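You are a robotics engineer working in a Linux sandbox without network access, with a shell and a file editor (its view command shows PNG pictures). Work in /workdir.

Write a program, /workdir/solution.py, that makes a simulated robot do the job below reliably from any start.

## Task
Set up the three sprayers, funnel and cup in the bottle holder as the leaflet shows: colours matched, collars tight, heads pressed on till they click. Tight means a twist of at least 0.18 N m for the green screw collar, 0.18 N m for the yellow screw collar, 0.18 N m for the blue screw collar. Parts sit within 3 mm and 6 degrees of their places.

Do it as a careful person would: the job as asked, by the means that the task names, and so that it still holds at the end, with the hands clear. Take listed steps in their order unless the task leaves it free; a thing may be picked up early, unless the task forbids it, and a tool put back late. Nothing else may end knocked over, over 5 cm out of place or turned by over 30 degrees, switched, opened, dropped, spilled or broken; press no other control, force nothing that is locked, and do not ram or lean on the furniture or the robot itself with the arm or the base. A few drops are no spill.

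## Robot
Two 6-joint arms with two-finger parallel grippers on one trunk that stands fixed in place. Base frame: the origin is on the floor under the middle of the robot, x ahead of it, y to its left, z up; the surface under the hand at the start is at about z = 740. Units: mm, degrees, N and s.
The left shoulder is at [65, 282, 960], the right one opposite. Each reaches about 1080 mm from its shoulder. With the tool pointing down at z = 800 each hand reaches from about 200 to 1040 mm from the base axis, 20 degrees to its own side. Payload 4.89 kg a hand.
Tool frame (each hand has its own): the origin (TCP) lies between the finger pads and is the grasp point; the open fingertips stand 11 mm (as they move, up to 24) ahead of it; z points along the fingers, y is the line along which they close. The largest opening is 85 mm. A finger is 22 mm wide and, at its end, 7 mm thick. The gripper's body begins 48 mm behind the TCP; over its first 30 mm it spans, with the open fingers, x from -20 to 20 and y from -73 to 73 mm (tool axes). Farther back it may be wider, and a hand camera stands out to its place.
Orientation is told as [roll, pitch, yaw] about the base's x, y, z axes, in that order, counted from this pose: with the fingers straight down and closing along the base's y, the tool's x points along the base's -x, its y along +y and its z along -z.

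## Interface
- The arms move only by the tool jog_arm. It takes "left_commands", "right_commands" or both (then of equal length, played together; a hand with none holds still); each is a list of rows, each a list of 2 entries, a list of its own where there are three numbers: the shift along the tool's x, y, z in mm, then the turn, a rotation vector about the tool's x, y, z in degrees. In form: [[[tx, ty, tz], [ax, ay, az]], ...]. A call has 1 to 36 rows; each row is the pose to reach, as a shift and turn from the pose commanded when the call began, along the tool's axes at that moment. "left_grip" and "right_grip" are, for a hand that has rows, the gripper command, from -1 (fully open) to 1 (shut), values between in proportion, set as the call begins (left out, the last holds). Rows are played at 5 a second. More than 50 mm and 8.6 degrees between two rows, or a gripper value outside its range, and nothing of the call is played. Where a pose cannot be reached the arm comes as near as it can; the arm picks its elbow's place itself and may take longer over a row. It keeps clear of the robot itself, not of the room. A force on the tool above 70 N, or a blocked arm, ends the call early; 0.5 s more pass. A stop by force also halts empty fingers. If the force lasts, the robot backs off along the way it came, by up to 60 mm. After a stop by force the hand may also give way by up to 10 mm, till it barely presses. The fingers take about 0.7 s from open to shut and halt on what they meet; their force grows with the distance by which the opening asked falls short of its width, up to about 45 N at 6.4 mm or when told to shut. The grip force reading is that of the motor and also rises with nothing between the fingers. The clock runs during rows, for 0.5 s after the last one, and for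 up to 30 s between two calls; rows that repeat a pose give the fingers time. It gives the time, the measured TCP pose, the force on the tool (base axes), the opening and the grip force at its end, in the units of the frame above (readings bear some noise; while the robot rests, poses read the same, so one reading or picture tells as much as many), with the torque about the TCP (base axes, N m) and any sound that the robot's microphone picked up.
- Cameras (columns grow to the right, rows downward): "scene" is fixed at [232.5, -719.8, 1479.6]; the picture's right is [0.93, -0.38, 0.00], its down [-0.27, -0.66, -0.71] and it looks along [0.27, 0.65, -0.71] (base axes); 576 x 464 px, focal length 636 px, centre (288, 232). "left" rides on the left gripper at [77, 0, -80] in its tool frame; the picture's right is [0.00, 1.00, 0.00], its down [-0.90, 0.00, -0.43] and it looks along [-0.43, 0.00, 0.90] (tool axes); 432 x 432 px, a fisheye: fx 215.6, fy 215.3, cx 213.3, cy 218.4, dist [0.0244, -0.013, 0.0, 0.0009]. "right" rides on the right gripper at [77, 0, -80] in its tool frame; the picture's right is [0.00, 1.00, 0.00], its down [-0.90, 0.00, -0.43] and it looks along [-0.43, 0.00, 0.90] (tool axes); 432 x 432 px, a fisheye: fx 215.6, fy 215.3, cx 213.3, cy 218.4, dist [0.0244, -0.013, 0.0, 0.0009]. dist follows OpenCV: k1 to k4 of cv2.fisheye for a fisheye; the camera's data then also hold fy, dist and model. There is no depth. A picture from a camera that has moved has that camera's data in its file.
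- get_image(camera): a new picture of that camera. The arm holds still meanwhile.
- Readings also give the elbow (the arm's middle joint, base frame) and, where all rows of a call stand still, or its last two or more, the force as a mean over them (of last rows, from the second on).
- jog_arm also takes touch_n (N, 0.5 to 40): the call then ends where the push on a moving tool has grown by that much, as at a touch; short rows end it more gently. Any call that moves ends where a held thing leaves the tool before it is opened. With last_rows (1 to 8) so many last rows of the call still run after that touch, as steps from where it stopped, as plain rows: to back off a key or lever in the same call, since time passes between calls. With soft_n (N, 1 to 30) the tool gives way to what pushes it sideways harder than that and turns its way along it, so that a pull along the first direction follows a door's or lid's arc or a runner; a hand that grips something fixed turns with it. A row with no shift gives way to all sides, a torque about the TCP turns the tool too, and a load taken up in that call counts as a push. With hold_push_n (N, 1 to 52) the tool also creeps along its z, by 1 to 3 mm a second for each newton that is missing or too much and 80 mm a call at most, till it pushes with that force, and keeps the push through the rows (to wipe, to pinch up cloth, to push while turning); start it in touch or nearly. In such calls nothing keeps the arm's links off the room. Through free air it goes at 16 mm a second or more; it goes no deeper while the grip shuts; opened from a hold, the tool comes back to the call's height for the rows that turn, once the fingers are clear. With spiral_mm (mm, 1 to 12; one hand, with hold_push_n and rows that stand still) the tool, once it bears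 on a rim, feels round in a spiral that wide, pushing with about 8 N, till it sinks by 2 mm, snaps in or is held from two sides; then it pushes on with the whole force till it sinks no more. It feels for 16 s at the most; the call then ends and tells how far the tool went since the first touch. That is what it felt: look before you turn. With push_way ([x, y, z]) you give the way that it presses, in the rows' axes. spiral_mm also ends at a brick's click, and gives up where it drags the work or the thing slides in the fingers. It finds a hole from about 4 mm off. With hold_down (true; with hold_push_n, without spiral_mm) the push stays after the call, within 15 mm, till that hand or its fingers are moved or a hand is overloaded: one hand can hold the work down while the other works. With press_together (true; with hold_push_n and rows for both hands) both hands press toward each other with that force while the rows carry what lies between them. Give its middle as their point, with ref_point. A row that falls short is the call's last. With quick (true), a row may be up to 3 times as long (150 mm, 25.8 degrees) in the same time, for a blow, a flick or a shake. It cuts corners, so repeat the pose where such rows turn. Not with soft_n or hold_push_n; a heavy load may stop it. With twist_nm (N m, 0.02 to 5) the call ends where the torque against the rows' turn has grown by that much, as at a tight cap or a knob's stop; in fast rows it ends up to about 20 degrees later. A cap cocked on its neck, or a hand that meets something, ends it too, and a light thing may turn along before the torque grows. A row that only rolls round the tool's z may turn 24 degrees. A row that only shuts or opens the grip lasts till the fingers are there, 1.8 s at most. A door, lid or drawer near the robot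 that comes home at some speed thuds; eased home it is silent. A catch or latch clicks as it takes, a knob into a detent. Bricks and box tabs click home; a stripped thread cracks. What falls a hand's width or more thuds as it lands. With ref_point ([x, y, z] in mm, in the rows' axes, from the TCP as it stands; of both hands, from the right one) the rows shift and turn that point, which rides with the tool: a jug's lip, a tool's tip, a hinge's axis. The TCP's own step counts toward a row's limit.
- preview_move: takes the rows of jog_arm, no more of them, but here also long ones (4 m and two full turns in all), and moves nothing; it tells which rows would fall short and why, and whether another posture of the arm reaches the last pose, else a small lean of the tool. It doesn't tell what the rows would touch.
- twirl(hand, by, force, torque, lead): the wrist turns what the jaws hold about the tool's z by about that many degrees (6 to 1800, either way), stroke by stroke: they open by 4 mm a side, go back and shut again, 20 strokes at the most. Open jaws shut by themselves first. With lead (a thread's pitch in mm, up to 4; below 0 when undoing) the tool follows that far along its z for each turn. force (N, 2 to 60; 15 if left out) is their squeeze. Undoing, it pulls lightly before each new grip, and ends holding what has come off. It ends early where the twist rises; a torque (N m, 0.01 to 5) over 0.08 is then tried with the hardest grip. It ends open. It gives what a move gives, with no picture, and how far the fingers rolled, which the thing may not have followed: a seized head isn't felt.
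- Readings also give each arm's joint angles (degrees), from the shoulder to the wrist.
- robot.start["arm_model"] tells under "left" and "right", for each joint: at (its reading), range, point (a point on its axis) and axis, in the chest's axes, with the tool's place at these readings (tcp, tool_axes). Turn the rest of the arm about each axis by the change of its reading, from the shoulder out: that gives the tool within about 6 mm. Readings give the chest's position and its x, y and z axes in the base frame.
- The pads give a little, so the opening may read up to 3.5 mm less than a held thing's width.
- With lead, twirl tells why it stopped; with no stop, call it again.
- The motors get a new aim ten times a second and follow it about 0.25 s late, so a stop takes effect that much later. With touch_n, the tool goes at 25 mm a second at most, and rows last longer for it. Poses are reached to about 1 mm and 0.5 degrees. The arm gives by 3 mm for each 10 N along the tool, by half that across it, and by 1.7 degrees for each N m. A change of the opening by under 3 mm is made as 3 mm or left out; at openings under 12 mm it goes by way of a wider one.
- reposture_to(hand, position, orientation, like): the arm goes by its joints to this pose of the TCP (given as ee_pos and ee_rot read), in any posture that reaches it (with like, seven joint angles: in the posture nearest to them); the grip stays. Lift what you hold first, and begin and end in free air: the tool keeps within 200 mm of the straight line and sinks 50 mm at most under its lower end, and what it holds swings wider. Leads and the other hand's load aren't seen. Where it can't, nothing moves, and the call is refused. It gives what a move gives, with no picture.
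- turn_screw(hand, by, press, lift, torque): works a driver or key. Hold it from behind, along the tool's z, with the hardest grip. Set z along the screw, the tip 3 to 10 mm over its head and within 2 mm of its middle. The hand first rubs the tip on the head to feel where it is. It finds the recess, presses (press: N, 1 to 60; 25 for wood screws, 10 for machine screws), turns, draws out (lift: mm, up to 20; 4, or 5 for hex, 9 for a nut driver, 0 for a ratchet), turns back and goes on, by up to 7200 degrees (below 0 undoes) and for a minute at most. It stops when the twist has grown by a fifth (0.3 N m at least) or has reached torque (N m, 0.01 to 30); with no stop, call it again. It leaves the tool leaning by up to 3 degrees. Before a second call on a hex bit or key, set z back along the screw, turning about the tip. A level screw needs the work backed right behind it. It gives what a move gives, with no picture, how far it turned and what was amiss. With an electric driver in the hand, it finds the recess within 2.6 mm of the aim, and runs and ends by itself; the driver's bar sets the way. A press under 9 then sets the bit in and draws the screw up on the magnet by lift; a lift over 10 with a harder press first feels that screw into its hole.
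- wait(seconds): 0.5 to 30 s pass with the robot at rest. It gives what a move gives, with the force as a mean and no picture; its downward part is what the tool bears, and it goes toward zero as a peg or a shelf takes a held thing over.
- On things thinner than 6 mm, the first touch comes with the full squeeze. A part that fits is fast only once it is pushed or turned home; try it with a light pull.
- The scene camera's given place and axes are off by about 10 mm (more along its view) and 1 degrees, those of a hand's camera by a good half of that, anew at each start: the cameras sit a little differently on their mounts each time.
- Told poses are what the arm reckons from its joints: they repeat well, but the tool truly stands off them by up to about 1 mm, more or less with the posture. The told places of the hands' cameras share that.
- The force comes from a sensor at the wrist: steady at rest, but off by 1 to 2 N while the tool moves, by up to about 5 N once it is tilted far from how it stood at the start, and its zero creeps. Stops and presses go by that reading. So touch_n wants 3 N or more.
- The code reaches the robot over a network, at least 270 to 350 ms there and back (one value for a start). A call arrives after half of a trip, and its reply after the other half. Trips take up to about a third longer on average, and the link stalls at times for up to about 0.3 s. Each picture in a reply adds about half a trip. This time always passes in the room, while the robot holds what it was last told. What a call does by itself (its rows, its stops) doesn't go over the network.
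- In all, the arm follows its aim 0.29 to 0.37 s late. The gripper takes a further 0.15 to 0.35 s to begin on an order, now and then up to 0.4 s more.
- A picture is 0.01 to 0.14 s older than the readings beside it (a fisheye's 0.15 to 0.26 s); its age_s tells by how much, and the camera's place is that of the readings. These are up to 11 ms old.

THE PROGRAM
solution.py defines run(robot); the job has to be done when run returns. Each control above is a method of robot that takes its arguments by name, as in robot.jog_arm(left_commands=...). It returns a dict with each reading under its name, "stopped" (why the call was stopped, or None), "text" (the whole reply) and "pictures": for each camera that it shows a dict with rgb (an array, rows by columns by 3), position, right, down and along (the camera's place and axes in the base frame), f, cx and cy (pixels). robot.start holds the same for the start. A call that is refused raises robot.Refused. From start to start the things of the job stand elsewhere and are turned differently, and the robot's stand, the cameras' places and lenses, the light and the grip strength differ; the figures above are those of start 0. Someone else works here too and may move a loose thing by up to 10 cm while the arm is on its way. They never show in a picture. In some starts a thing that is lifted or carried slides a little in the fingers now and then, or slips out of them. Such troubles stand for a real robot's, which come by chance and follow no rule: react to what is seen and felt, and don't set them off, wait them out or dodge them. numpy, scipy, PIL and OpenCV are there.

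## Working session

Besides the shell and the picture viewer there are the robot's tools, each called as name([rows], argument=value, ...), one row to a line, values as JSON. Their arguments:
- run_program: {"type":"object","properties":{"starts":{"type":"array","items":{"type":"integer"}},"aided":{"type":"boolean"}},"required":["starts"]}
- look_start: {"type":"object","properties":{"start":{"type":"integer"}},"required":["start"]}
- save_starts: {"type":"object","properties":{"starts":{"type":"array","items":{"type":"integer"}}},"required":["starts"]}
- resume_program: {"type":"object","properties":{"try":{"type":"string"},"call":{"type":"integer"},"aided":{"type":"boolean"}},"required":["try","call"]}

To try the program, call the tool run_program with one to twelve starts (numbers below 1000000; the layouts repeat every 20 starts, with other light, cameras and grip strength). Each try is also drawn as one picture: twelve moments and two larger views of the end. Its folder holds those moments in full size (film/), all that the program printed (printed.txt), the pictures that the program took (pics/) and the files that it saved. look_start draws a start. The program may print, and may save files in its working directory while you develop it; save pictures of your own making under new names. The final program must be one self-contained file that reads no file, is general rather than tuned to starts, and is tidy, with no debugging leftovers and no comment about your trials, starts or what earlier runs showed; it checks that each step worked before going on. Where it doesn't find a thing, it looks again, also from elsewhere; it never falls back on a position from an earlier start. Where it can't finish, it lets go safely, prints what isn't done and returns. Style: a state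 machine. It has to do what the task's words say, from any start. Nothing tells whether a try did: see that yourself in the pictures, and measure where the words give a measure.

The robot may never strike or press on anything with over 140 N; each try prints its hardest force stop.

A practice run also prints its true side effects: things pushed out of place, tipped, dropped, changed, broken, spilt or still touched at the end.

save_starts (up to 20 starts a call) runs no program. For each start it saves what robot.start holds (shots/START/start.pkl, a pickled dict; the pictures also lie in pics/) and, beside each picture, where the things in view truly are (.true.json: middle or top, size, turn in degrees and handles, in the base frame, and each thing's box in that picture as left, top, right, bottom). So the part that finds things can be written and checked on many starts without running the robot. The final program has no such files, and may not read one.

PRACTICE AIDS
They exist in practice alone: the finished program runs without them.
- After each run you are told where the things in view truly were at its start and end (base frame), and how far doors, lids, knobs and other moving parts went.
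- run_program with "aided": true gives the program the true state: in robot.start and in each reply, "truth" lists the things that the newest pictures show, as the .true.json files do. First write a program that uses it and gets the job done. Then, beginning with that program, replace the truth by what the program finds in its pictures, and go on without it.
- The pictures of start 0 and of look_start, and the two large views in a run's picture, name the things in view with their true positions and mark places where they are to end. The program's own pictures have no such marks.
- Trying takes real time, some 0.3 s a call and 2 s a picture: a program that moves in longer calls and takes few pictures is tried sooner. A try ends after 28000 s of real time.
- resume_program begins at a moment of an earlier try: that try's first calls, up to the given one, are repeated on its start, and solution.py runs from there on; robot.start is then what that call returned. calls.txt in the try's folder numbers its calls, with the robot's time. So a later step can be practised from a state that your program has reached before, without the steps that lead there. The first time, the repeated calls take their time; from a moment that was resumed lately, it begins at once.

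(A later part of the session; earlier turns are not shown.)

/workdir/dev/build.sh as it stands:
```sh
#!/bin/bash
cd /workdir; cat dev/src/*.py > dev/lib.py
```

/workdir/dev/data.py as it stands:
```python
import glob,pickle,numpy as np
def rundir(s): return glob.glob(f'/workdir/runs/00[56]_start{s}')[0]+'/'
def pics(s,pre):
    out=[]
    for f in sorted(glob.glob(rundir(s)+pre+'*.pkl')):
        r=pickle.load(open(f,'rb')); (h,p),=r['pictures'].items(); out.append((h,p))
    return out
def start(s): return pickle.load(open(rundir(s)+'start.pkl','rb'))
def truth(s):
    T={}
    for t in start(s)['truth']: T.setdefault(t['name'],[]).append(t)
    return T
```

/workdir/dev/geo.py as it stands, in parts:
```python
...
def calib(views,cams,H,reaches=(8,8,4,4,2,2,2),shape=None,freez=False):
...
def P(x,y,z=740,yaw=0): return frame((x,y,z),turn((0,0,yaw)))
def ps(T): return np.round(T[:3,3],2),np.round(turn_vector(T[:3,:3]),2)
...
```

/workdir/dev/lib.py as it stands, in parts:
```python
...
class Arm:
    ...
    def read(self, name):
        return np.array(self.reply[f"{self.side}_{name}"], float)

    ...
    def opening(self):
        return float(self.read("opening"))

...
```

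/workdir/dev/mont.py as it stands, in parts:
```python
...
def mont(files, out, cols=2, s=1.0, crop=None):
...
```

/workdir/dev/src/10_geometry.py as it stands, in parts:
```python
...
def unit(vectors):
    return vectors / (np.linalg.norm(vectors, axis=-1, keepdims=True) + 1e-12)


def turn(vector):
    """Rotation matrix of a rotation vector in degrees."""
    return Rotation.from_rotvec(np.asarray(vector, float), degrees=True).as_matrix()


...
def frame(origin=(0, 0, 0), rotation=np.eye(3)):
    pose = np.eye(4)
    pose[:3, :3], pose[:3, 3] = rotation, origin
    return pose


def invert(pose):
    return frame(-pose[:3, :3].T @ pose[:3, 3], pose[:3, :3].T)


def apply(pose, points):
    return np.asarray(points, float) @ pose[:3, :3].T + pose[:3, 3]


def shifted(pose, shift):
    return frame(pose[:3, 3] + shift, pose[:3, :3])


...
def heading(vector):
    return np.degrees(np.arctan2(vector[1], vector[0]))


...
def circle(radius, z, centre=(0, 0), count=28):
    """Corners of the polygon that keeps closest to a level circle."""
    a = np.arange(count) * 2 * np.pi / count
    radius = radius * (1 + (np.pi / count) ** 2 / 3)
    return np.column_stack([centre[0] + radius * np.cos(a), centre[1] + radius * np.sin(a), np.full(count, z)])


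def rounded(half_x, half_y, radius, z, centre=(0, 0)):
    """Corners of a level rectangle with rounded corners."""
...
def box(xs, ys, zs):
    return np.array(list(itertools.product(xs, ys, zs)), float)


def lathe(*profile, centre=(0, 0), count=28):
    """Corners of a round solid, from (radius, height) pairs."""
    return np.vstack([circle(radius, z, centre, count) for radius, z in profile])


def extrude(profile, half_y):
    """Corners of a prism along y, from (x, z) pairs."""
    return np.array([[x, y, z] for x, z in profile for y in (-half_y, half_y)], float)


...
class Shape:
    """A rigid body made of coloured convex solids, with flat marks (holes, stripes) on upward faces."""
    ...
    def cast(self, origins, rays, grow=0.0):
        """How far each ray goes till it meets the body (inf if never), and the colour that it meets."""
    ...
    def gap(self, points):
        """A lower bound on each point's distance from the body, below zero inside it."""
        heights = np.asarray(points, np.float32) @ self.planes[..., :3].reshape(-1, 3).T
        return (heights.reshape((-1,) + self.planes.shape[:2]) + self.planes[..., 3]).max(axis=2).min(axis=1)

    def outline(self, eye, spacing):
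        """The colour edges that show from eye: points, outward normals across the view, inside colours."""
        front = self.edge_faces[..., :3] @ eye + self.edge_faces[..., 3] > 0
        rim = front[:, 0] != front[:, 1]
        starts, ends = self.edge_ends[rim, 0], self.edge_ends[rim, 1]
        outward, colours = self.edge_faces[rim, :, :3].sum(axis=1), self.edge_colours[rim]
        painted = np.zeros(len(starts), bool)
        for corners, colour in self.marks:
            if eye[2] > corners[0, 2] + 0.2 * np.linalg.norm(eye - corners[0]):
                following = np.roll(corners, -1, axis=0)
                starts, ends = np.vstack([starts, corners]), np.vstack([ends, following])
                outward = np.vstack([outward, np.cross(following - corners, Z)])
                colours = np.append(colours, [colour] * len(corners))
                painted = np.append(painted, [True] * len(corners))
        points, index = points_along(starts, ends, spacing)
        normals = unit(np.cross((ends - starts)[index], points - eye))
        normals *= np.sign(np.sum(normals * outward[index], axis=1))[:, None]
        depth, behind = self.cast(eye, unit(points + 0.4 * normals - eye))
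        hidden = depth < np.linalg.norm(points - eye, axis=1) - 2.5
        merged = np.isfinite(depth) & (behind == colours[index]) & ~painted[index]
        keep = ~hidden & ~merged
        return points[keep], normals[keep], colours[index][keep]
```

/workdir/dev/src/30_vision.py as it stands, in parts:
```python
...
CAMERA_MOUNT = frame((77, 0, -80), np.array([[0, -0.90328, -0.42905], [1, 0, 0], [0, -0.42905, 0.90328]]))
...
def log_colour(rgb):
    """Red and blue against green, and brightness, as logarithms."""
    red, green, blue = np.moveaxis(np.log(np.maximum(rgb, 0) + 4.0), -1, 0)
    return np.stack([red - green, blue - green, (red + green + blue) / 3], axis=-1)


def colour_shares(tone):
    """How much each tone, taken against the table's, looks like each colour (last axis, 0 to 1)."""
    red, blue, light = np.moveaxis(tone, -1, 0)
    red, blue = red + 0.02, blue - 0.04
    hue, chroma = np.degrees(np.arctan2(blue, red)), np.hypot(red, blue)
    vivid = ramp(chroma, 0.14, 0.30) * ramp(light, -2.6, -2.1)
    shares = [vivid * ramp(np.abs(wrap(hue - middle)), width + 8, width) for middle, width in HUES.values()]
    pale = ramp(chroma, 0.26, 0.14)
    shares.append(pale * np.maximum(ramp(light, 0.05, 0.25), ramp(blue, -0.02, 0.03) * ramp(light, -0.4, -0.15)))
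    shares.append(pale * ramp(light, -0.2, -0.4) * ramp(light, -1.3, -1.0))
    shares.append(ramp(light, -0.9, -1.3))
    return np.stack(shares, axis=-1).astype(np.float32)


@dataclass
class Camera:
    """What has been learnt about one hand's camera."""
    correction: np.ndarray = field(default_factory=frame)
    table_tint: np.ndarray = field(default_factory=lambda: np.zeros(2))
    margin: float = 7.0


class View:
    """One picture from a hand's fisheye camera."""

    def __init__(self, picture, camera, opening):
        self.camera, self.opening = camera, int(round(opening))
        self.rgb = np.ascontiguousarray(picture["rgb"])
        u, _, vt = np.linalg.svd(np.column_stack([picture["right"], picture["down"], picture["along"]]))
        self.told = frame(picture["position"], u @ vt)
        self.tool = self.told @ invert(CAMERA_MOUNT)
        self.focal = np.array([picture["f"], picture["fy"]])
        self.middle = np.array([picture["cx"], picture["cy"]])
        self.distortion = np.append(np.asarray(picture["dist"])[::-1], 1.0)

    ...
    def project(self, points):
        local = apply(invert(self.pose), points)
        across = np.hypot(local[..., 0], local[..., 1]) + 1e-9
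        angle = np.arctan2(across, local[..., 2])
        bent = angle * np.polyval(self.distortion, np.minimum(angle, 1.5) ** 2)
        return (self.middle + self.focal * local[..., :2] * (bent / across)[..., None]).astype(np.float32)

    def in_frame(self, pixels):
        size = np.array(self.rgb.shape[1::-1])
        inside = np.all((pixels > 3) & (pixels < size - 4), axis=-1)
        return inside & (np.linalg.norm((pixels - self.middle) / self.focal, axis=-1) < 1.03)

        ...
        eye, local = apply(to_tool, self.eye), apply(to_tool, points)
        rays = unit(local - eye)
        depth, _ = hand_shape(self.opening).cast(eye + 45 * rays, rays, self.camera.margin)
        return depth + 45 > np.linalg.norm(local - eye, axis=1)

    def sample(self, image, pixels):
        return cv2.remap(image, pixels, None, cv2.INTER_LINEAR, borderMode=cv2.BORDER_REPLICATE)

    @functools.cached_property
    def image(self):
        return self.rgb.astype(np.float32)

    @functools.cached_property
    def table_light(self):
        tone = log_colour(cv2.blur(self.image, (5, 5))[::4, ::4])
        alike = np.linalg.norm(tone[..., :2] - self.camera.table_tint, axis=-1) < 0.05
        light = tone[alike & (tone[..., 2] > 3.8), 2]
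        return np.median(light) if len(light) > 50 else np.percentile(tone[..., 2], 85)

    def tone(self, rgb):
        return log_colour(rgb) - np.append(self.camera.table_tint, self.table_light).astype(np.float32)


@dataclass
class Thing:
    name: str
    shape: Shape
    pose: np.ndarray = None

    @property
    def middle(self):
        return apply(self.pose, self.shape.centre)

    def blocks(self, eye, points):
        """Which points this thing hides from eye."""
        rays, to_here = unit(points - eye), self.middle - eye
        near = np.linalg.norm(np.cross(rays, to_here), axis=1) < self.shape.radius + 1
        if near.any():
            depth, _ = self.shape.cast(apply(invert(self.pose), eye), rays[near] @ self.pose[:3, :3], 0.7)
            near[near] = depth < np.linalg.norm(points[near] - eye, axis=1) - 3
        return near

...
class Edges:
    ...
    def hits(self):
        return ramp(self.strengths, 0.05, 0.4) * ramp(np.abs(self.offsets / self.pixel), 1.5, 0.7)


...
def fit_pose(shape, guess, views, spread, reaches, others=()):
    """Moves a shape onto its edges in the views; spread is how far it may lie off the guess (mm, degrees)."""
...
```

View /workdir/v/m.png

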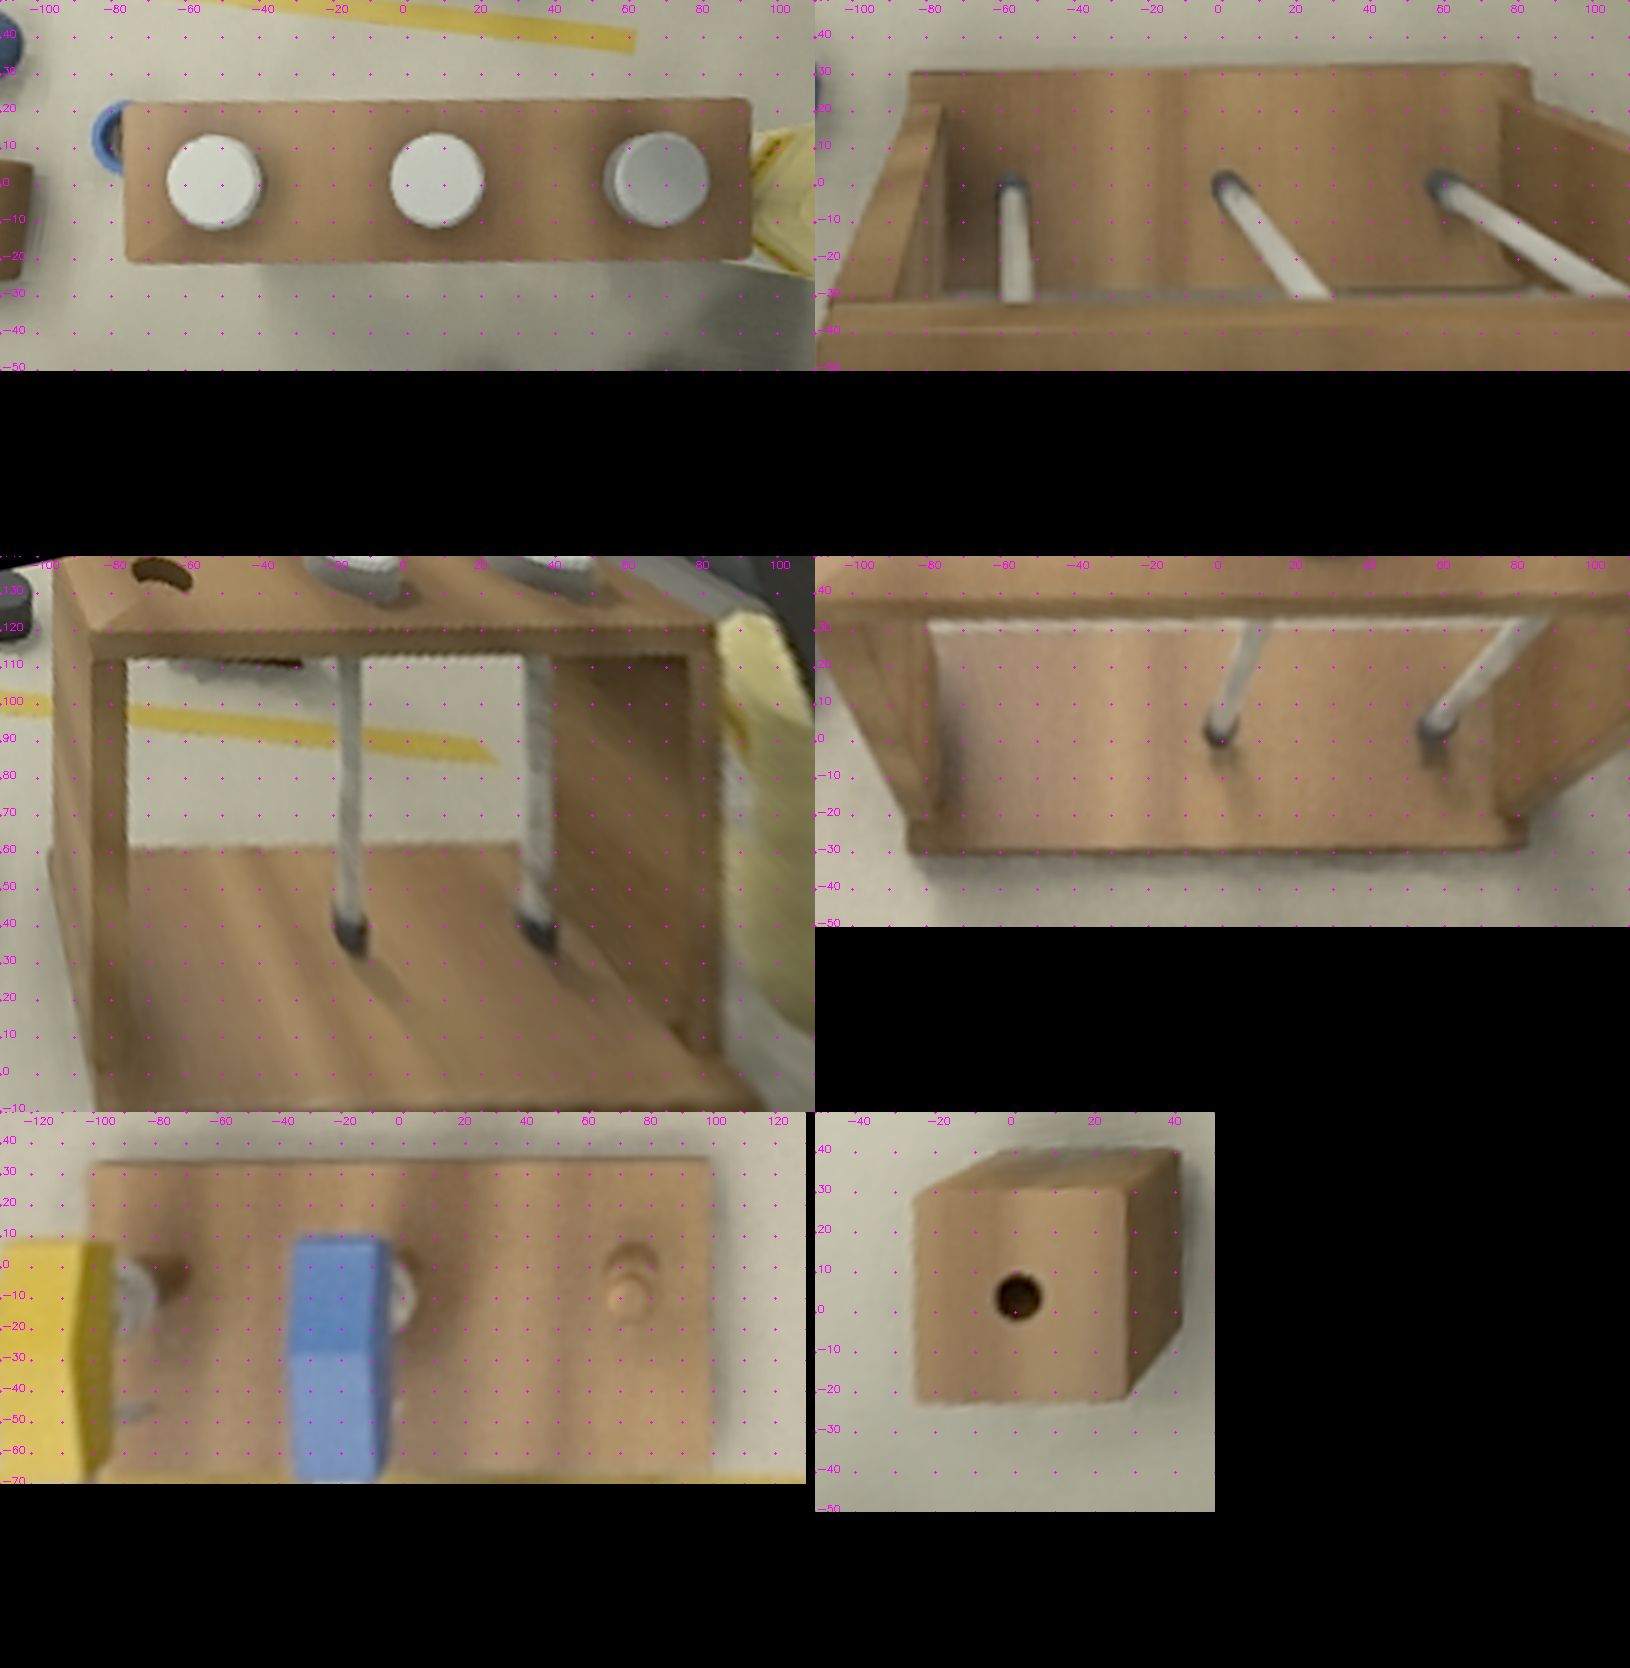

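```bash
cd /workdir; cat > dev/src/20_shapes.py <<'EOF'


# ---------------------------------------------------------------- the things and the hand (mm)

GREEN, YELLOW, BLUE, RED, WOOD, WHITE, GREY, DARK = range(8)
COLOUR_NAMES = {GREEN: "green", YELLOW: "yellow", BLUE: "blue"}

TABLE = 740.0
HOLDER_TOP, POCKET_FLOOR = 40.0, 6.0
POCKETS = {GREEN: (30.0, 90.0), YELLOW: (30.0, 0.0), BLUE: (30.0, -90.0)}
CUP_HOLE, FUNNEL_HOLE = (-37.0, 45.0), (-37.0, -45.0)
RACK_SLOTS = [(-57.0, 0, 10), (0, 0, 10), (57.0, 0, 10)]
PEG_HEIGHT = 38.5

HOLDER = Shape(
    [(np.vstack([rounded(66, 128, 7, 0), rounded(66, 128, 7, HOLDER_TOP)]), GREY)],
    [(rounded(22.5, 22.5, 3.5, HOLDER_TOP, at), DARK) for at in POCKETS.values()]
    + [(rounded(5.75, 22.4, 0.1, HOLDER_TOP, (x - 31.5, y)), colour) for colour, (x, y) in POCKETS.items()]
    + [(circle(18.1, HOLDER_TOP, CUP_HOLE), DARK), (circle(6.0, HOLDER_TOP, FUNNEL_HOLE), DARK)])
RACK = Shape([(box((-84, 84), (-30, 30), (0, 8)), WOOD), (box((-84, 84), (-22, 22), (114, 122)), WOOD),
              (box((-84, -75), (-22, 22), (7, 115)), WOOD), (box((75, 84), (-22, 22), (7, 115)), WOOD)])
STAND = Shape([(box((-101, 101), (-51, 51), (0, 10)), WOOD)])
BLOCK = Shape([(box((-26, 26), (-26, 26), (0, 40)), WOOD)], [(circle(6, 40), DARK)])

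TUBE = Shape([(lathe((12, 112.5), (12, 122)), WHITE), (lathe((3, 8), (3, 113), count=10), WHITE)])
CUP = Shape([(lathe((17.5, 0), (17.5, 56)), WHITE)], [(circle(14.5, 56), DARK)])
FUNNEL = Shape([(lathe((5, 27), (24, 54), (24, 62)), RED), (lathe((5, 0), (5, 28), count=12), RED)])


def hoop(outer, inner, bottom, top, count=12):
    """The convex pieces of a ring."""
    rims = np.stack([circle(radius, z, count=2 * count) for radius in (outer, inner) for z in (bottom, top)])
    return [rims[:, np.arange(2 * k, 2 * k + 3) % (2 * count)].reshape(-1, 3) for k in range(count)]


def bottle_shape(colour):
    body = np.vstack([rounded(21, 21, 5, 0), rounded(22, 22, 6, 1.5), rounded(22, 22, 6, 87), circle(17.5, 98)])
    return Shape([(body, colour), (lathe((11.7, 97), (11.7, 121)), colour)])


def ring_shape(colour):
    return Shape([(piece, colour) for piece in hoop(17.5, 12.8, 0, 10)])


def collar_shape(colour):
    return Shape([(lathe((16.5, 0), (16.5, 22), (15, 24)), colour), (lathe((6, 23), (6, 35)), WHITE)])


def head_shape(colour):
    body = extrude([(-20.3, 23.7), (37.2, 23.7), (38, 39), (4.4, 45.7), (-24.1, 38.7)], 11)
    return Shape([(body, colour), (box((37, 49.5), (-6.7, 6.7), (25, 38)), WHITE),
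                  (lathe((11.5, 0), (11.5, 12)), WHITE), (lathe((10, 11), (10, 24)), WHITE),
                  (extrude([(25, 24), (32, 24), (39.5, -12), (35.5, -12)], 4), WHITE)])


def finger_reach(opening):
    """How far the fingertips stand ahead of the tool's origin at this opening."""
    return np.sqrt(57.5 ** 2 - (opening / 2 - 5.65) ** 2) - 33.0


@functools.lru_cache(maxsize=None)
def hand_shape(opening):
    """The gripper with its camera and wrist, in the tool frame."""
    tip, pad = finger_reach(opening), opening / 2
    knuckle = 68.0 + 5.0 * (opening / 85.0) ** 2
    solids = [box((-20, 20), (-25, 25), (-48, -100)), box((-20, 20), (-43, 43), (-70, -100)),
              lathe((40, -97), (40, -215), count=12),
              box((64, 102), (-15, 15), (-82, -118)), box((35, 70), (-10, 10), (-100, -128)),
              box((-58, -30), (-16, 16), (-80, -122))]
    for side in (np.array([1, 1, 1]), np.array([1, -1, 1])):
        solids += [
            side * np.vstack([box((-11, 11), (pad, pad + 7), (tip,)),
                              box((-11, 11), (pad, pad + 14), (tip - 9, tip - 40))]),
            side * np.vstack([box((-14, 14), (pad, pad + 18), (tip - 37,)),
                              box((-14, 14), (pad, pad + 34), (tip - 45, tip - 54))]),
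            side * np.vstack([box((-20, 20), (pad - 1, pad + 14), (tip - 44,)), box((-20, 20), (6, 21), (-82,))]),
            side * np.vstack([box((-10, 10), (pad + 18, pad + 34), (tip - 48,)),
                              box((-10, 10), (40, knuckle), (-72, -93))])]
    return Shape([(corners, DARK) for corners in solids])
EOF
python3 - <<'EOF'
s=open('/workdir/dev/src/30_vision.py').read()
old=s[s.index("    def in_frame"):s.index("    def sample")]
new='''    @functools.cached_property
    def rays(self):
        """The camera-frame ray through every fourth pixel."""
        height, width = self.rgb.shape[:2]
        spot = (np.stack(np.meshgrid(np.arange(1.5, width, 4), np.arange(1.5, height, 4)), -1) - self.middle) / self.focal
        bent = angle = np.linalg.norm(spot, axis=-1, keepdims=True)
        for _ in range(5):
            angle = bent / np.polyval(self.distortion, angle ** 2)
        return np.concatenate([unit(spot) * np.sin(angle), np.cos(angle)], axis=-1)

    @functools.cached_property
    def clear(self):
        """1 where the picture shows the room, 0 on the hand and outside the lens's circle."""
        mount = CAMERA_MOUNT @ self.camera.correction
        rays = self.rays.reshape(-1, 3) @ mount[:3, :3].T
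        depth, _ = hand_shape(self.opening).cast(mount[:3, 3] + 45 * rays, rays, self.camera.margin)
        clear = np.isinf(depth).reshape(self.rays.shape[:2]) & (self.rays[..., 2] > 0.53)
        return cv2.resize(clear.astype(np.float32), self.rgb.shape[1::-1], interpolation=cv2.INTER_LINEAR)

    def in_frame(self, pixels):
        size = np.array(self.rgb.shape[1::-1])
        inside = np.all((pixels > 3) & (pixels < size - 4), axis=-1)
        return inside & (np.linalg.norm((pixels - self.middle) / self.focal, axis=-1) < 1.03)

    def past_hand(self, points):
        """Which points the hand itself does not hide."""
        to_tool = invert(self.tool)
        eye, local = apply(to_tool, self.eye), apply(to_tool, points)
        rays = unit(local - eye)
        depth, _ = hand_shape(self.opening).cast(eye + 45 * rays, rays, self.camera.margin)
        return depth + 45 > np.linalg.norm(local - eye, axis=1)

'''
s=s.replace(old,new)
s=s.replace("return cv2.remap(image, pixels, None, cv2.INTER_LINEAR, borderMode=cv2.BORDER_REPLICATE)","return cv2.remap(image, pixels, None, cv2.INTER_LINEAR)")
s=s.replace('''astype(np.float32)


@dataclass
class Thing''','''astype(np.float32)

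    @property
    def shares(self):
        """Per pixel: the share of each colour but the last, then how clear the pixel is."""
        shares = colour_shares(self.tone(cv2.GaussianBlur(self.image, (0, 0), 0.8)))
        shares[..., -1] = 1
        return shares * self.clear[..., None]


def learn_table_tint(camera, views):
    """The commonest tint on the table's plane is the table's own, as this camera renders it."""
    grid = np.stack(np.meshgrid(np.arange(300, 800, 6), np.arange(-450, 450, 6), [TABLE]), -1)[:, :, 0]
    tones = np.vstack([log_colour(view.sample(cv2.blur(view.image, (5, 5)), pixels))[view.sample(view.clear, pixels) == 1]
                       for view in views if view.camera is camera for pixels in [view.project(grid)]])
    tints = tones[tones[:, 2] > np.percentile(tones[:, 2], 40), :2]
    camera.table_tint = np.median(tints, axis=0)
    for radius in (0.1, 0.05, 0.05):
        camera.table_tint = tints[np.linalg.norm(tints - camera.table_tint, axis=1) < radius].mean(axis=0)


@dataclass(eq=False)
class Thing''')
open('/workdir/dev/src/30_vision.py','w').write(s)
EOF
cat > dev/src/35_search.py <<'EOF'


class ColourVolume:
    """How much each cell over a piece of the table has each colour, on average over the views."""

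    CELL = 3.0
    LEVELS = (3, 8, 15, 22, 35, 48, 60, 72, 84, 100, 118)

    def __init__(self, views, low, high):
        self.xs, self.ys = (np.arange(a, b, self.CELL) for a, b in zip(low, high))
        total = np.zeros((len(self.LEVELS), len(self.xs), len(self.ys), DARK + 1), np.float32)
        cells = np.stack(np.meshgrid(self.xs, self.ys, [TABLE], indexing="ij"), -1)[:, :, 0]
        for view in views:
            shares = view.shares
            for layer, level in zip(total, self.LEVELS):
                layer += view.sample(shares, view.project(cells + level * Z))
        self.shares = np.moveaxis(total[..., :-1] / (total[..., -1:] + 0.2), -1, 0)

    def match(self, shape, rest):
        """For each cell, how well the shape, resting there, is filled and not surrounded by its main colour."""
        middle = apply(rest, shape.centre)
        steps = self.CELL * np.arange(-(shape.radius // self.CELL) - 4, shape.radius // self.CELL + 5)
        cells = np.stack(np.meshgrid(middle[0] + steps, middle[1] + steps, self.LEVELS, indexing="ij"), -1)
        local = apply(invert(rest), cells.reshape(-1, 3))
        near = np.all((local > shape.points.min(axis=0) - 12) & (local < shape.points.max(axis=0) + 12), axis=1)
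        gaps = np.full(len(local), np.inf)
        gaps[near] = shape.gap(local[near], shape.colours == shape.colours[0])
        inside, around = gaps < 0.5, (gaps > 3) & (gaps < 10)
        kernel = (inside / inside.sum() - around / around.sum()).reshape(cells.shape[:3]).astype(np.float32)
        return sum(cv2.filter2D(layer, -1, kernel[..., k], borderType=cv2.BORDER_CONSTANT)
                   for k, layer in enumerate(self.shares[shape.colours[0]]) if kernel[..., k].any())

    def candidates(self, shape, rests, count):
        """The poses, each at a place of its own, in which the shape suits the colours best."""
        scores = np.stack([self.match(shape, rest) for rest in rests])
        best = scores.max(axis=0)
        peaks = np.argwhere((best == ndimage.maximum_filter(best, 7)) & (best > max(0.4 * best.max(), 0.02)))
        poses = []
        for i, j in sorted(peaks, key=lambda peak: -best[tuple(peak)])[:count]:
            rest = rests[scores[:, i, j].argmax()]
            middle = apply(rest, shape.centre)
            poses.append(shifted(rest, (self.xs[i] - middle[0], self.ys[j] - middle[1], TABLE)))
        return poses
EOF
python3 - <<'EOF'
s=open('/workdir/dev/src/10_geometry.py').read()
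old=s[s.index("    def gap"):s.index("    def outline")]
s=s.replace(old,'''    def gap(self, points, solids=slice(None)):
        """A lower bound on each point's distance from the body, below zero inside it."""
        points = np.asarray(points, np.float32)
        return np.min([(points @ planes[:, :3].T + planes[:, 3]).max(axis=1) for planes in self.planes[solids]], axis=0)

''')
open('/workdir/dev/src/10_geometry.py','w').write(s)
EOF
bash dev/build.sh
cat > dev/t4.py <<'EOF'
import sys,time; sys.path.insert(0,'/workdir/dev')
from geo import *
import data
def yaws(period,step,z=0): return [frame((0,0,z),turn(a*Z)) for a in np.arange(0,period,step)]
def load(s):
    cams={'left':Camera(),'right':Camera()}
    SV=[View(p,cams[h],85) for h,p in data.pics(s,'sv')]; CV=[View(p,cams[h],85) for h,p in data.pics(s,'cal')]
    for c in cams.values(): learn_table_tint(c,SV)
    return cams,SV,CV
def score(E):
    h=np.concatenate([e.hits() for e in E]); return h.sum()/(len(h)+10)
def near(V,p,n=5): return sorted([v for v in V if v.sample(v.clear,v.project(p[None,None]))[0,0]>.5],key=lambda v:np.linalg.norm(v.eye-p))[:n]
if __name__=='__main__':
  for s in map(int,sys.argv[1:]):
    t=time.time(); cams,SV,CV=load(s); vol=ColourVolume(SV,(250,-620),(1060,620)); t1=time.time()
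    c=vol.candidates(HOLDER,[frame((0,0,0),turn(a*Z)) for a in (0,)],3)
    R=[fit_pose(HOLDER,g,near(SV,g[:3,3],4),(20,20,3,1,1,10),(10,6,4)) for g in c]
    print(s,'holder',[(np.round(T[:2,3]),round(score(E),2)) for T,E in R])
    H=max(R,key=lambda r:score(r[1]))[0]; H,E=calib(CV,cams,P(H[0,3],H[1,3],740,heading(H[:3,0])))
    pickle.dump((H,{k:(c.correction,c.table_tint) for k,c in cams.items()}),open(f'dev/cache/cal{s}.pkl','wb'))
    print('  ',*ps(H),round(score(E),2),[ps(c.correction) for c in cams.values()],round(t1-t,1),round(time.time()-t1,1))
EOF
mkdir -p dev/cache; (python3 dev/t4.py $(seq 20 29) > v/a.txt 2>&1 & python3 dev/t4.py $(seq 30 39) > v/b.txt 2>&1; wait); cat v/a.txt v/b.txt | sed 's/array//g; s/np.float64//g' | cut -c1-220
```

```text
20 holder [(([995., 497.]), (0.07)), (([970., 503.]), (0.06)), (([618.,  27.]), (0.05))]
   [1017.35  521.19  740.  ] [-0.   -0.    2.88] 0.1 [(([ 0.74,  1.76, -1.27]), ([0.65, 0.88, 0.77])), (([-0.73,  2.08, -0.16]), ([-0.08,  0.44,  0.43]))] 4.4 0.5
21 holder [(([992., 501.]), (0.09)), (([610., -45.]), (0.04)), (([605., -78.]), (0.03))]
   [1003.76  524.15  740.  ] [-0.   -0.    1.14] 0.09 [(([ 0.42,  1.01, -1.71]), ([1.23, 1.18, 1.31])), (([-0.42,  1.6 ,  0.95]), ([0.28, 0.52, 0.18]))] 3.7 0.7
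22 holder [(([995., 497.]), (0.09)), (([610., -41.]), (0.06)), (([613.,  33.]), (0.03))]
   [1003.99  529.7   740.  ] [0.   0.   5.41] 0.12 [(([ 0.24,  0.66, -4.4 ]), ([ 0.1 ,  0.56, -0.25])), (([-0.25, -1.85, -3.7 ]), ([ 0.01,  0.84, -0.2 ]))] 3.5 0.5
23 holder [(([993., 492.]), (0.06)), (([622.,  44.]), (0.03)), (([622., -48.]), (0.04))]
   [999.74 498.13 740.  ] [ 0.  -0.   1.6] 0.18 [(([ 2.27, -1.8 ,  2.22]), ([-0.95, -0.41, -0.2 ])), (([-2.2 ,  5.62, -4.4 ]), ([0.18, 0.26, 0.18]))] 4.1 0.6
24 holder [(([678.,  78.]), (0.04)), (([621.,  76.]), (0.02)), (([674., -10.]), (0.06))]
   [668.49  -7.75 740.  ] [ 0.    0.   -0.72] 0.06 [(([-4.31, 16.12, -5.64]), ([ 2.73,  0.86, -0.48])), (([-12.41,   4.78,  -0.56]), ([0.7 , 2.73, 0.49]))] 3.4 0.7
25 holder [(([718.,  70.]), (0.03)), (([776.,  67.]), (0.03)), (([717.,  10.]), (0.04))]
   [720.51  10.1  740.  ] [-0.   -0.    0.72] 0.05 [(([  0.7 ,  -6.37, -10.33]), ([-0.85,  0.29,  0.14])), (([-0.26,  6.1 , -0.08]), ([ 0.71, -0.43,  0.35]))] 3.4 0.6
26 holder [(([780., -12.]), (0.07)), (([776.,  10.]), (0.02)), (([778.,  95.]), (0.03))]
   [780.11 -12.69 740.  ] [-0.   -0.    1.07] 0.05 [(([ -9.59,  -0.67, -10.23]), ([-0.15,  1.15,  1.05])), (([ 6.96, 16.62,  3.47]), ([ 2.8 , -1.16, -0.01]))] 4.3 0.8
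27 holder [(([671.,  85.]), (0.04)), (([672.,  22.]), (0.03)), (([674., -30.]), (0.04))]
   [675.18 -33.51 740.  ] [-0.   -0.    0.58] 0.03 [(([ 9.2 , -3.63, -7.62]), ([-0.85, -1.55, -1.88])), (([ 2.27,  1.22, -0.97]), ([-0.07, -0.3 , -1.77]))] 3.7 0.8
28 holder [(([990., 534.]), (0.09)), (([991., 515.]), (0.1)), (([672.,  80.]), (0.03))]
   [986.37 524.22 740.  ] [ -0.    -0.   -10.13] 0.14 [(([-2.62, -1.9 , -1.83]), ([0.86, 0.57, 0.42])), (([ 2.2 , -6.7 , -0.74]), ([ 0.18,  1.12, -0.46]))] 3.6 0.4
29 holder [(([ 678., -154.]), (0.05)), (([ 618., -152.]), (0.06)), (([ 590., -152.]), (0.05))]
   [ 621.04 -152.77  740.  ] [-0.    0.    0.26] 0.03 [(([-12.56,  -7.2 ,  -0.86]), ([-1.43,  2.37,  0.24])), (([3.22, 3.06, 4.86]), ([ 1.06, -1.03, -1.9 ]))] 3.4 0.7
30 holder [(([990., 499.]), (0.07)), (([621.,  31.]), (0.03)), (([951., 498.]), (0.07))]
   [1028.69  526.96  740.  ] [-0.  -0.   1.1] 0.16 [(([ 0.97,  3.7 , -0.61]), ([-1.19,  0.44,  0.82])), (([-0.96,  3.05, -1.4 ]), ([0.63, 0.88, 1.29]))] 3.9 0.4
31 holder [(([991., 497.]), (0.05)), (([951., 503.]), (0.06)), (([611.,  19.]), (0.03))]
   [946.55 499.04 740.  ] [-0.    0.    2.95] 0.11 [(([ 3.02, -3.89,  3.36]), ([0.18, 0.41, 0.12])), (([-3.13, -0.5 ,  0.73]), ([-0.08, -0.11,  0.36]))] 4.1 0.4
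32 holder [(([987., 452.]), (0.05)), (([661., -78.]), (0.03)), (([ 671., -105.]), (0.03))]
   [997.35 460.3  740.  ] [-0.   -0.   -1.33] 0.14 [(([-0.62, -0.73, -2.08]), ([-0.5 ,  0.22,  0.46])), (([ 0.61,  2.31, -0.04]), ([-0.28,  0.33,  0.28]))] 4.3 0.6
33 holder [(([621., -67.]), (0.03)), (([ 692., -139.]), (0.04)), (([ 613., -123.]), (0.04))]
   [ 692.13 -139.92  740.  ] [-0.    0.   -1.47] 0.04 [(([6.39, 0.67, 2.79]), ([ 0.57, -1.2 , -1.09])), (([ 0.2 , -6.09, -3.72]), ([-1.26,  0.13, -0.16]))] 3.6 0.6
34 holder [(([615., -72.]), (0.02)), (([ 675., -149.]), (0.05)), (([ 618., -150.]), (0.04))]
   [ 679.77 -153.82  740.  ] [ 0.   -0.    0.66] 0.04 [(([ 5.91, -3.31, -3.82]), ([-0.26, -0.96, -2.64])), (([  3.9 , -11.58,  -8.07]), ([-2.44, -0.53, -1.58]))] 3.3 0.6
35 holder [(([ 685., -101.]), (0.05)), (([991., 459.]), (0.06)), (([989., 489.]), (0.08))]
   [993.29 511.42 740.  ] [ 0.    0.   11.63] 0.11 [(([-2.17, -1.12, -3.8 ]), ([0.11, 0.59, 0.63])), (([ 2.12,  2.56, -0.  ]), ([-0.85, -0.21, -0.37]))] 4.2 0.5
36 holder [(([669.,  95.]), (0.02)), (([677.,  -4.]), (0.05)), (([990., 538.]), (0.05))]
   [984.08 527.03 740.  ] [-0.    0.   -3.62] 0.1 [(([-3.89, -5.22,  1.89]), ([0.43, 0.16, 0.92])), (([3.92, 1.22, 3.34]), ([-1.36, -0.78, -1.39]))] 3.8 0.6
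37 holder [(([718., -43.]), (0.06)), (([704.,  59.]), (0.03)), (([783., -50.]), (0.06))]
   [783.77 -50.74 740.  ] [-0.   -0.   -0.03] 0.04 [(([  0.64, -13.15,  -4.71]), ([-2.04,  0.1 , -0.22])), (([  3.09, -10.09,  -1.03]), ([-1.46, -0.03, -0.41]))] 4.2 0.8
38 holder [(([593., -31.]), (0.04)), (([989., 497.]), (0.05)), (([591., -96.]), (0.05))]
   [1002.53  523.96  740.  ] [-0.   -0.    0.68] 0.13 [(([ 1.59, -2.06, -3.48]), ([0.52, 1.1 , 0.78])), (([-1.31,  5.31, -3.7 ]), ([-0.14,  0.38,  0.16]))] 4.2 0.6
39 holder [(([992., 503.]), (0.04)), (([610., -34.]), (0.03)), (([669., -21.]), (0.05))]
   [664.1  -17.56 740.  ] [-0.    0.    0.17] 0.12 [(([-1.01, -6.63, -4.31]), ([-1.66, -0.1 , -0.44])), (([ 0.91, -6.41, -2.03]), ([-2.1 ,  0.03, -0.18]))] 3.4 0.6
```

```bash
cd /workdir; cat > dev/t5.py <<'EOF'
import sys,time; sys.path.insert(0,'/workdir/dev')
from t4 import *
PAL=np.array([[0,200,0],[0,230,255],[255,80,0],[0,0,255],[30,90,160],[255,255,255],[140,140,140]],float)
ims=[]
for s,k in [(20,3),(23,9),(26,4),(29,10),(33,3),(37,8)]:
    cams,SV,CV=load(s); v=SV[k]; sh=v.shares
    im=np.clip(sh[...,:7]@PAL+(1-sh[...,7:])*np.array([60,0,60]),0,255).astype(np.uint8)
    ims+=[v.rgb[...,::-1].copy(),im]
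mont(ims,'v/m.png',4)
EOF
python3 dev/t5.py
```

```text
(no output)
```

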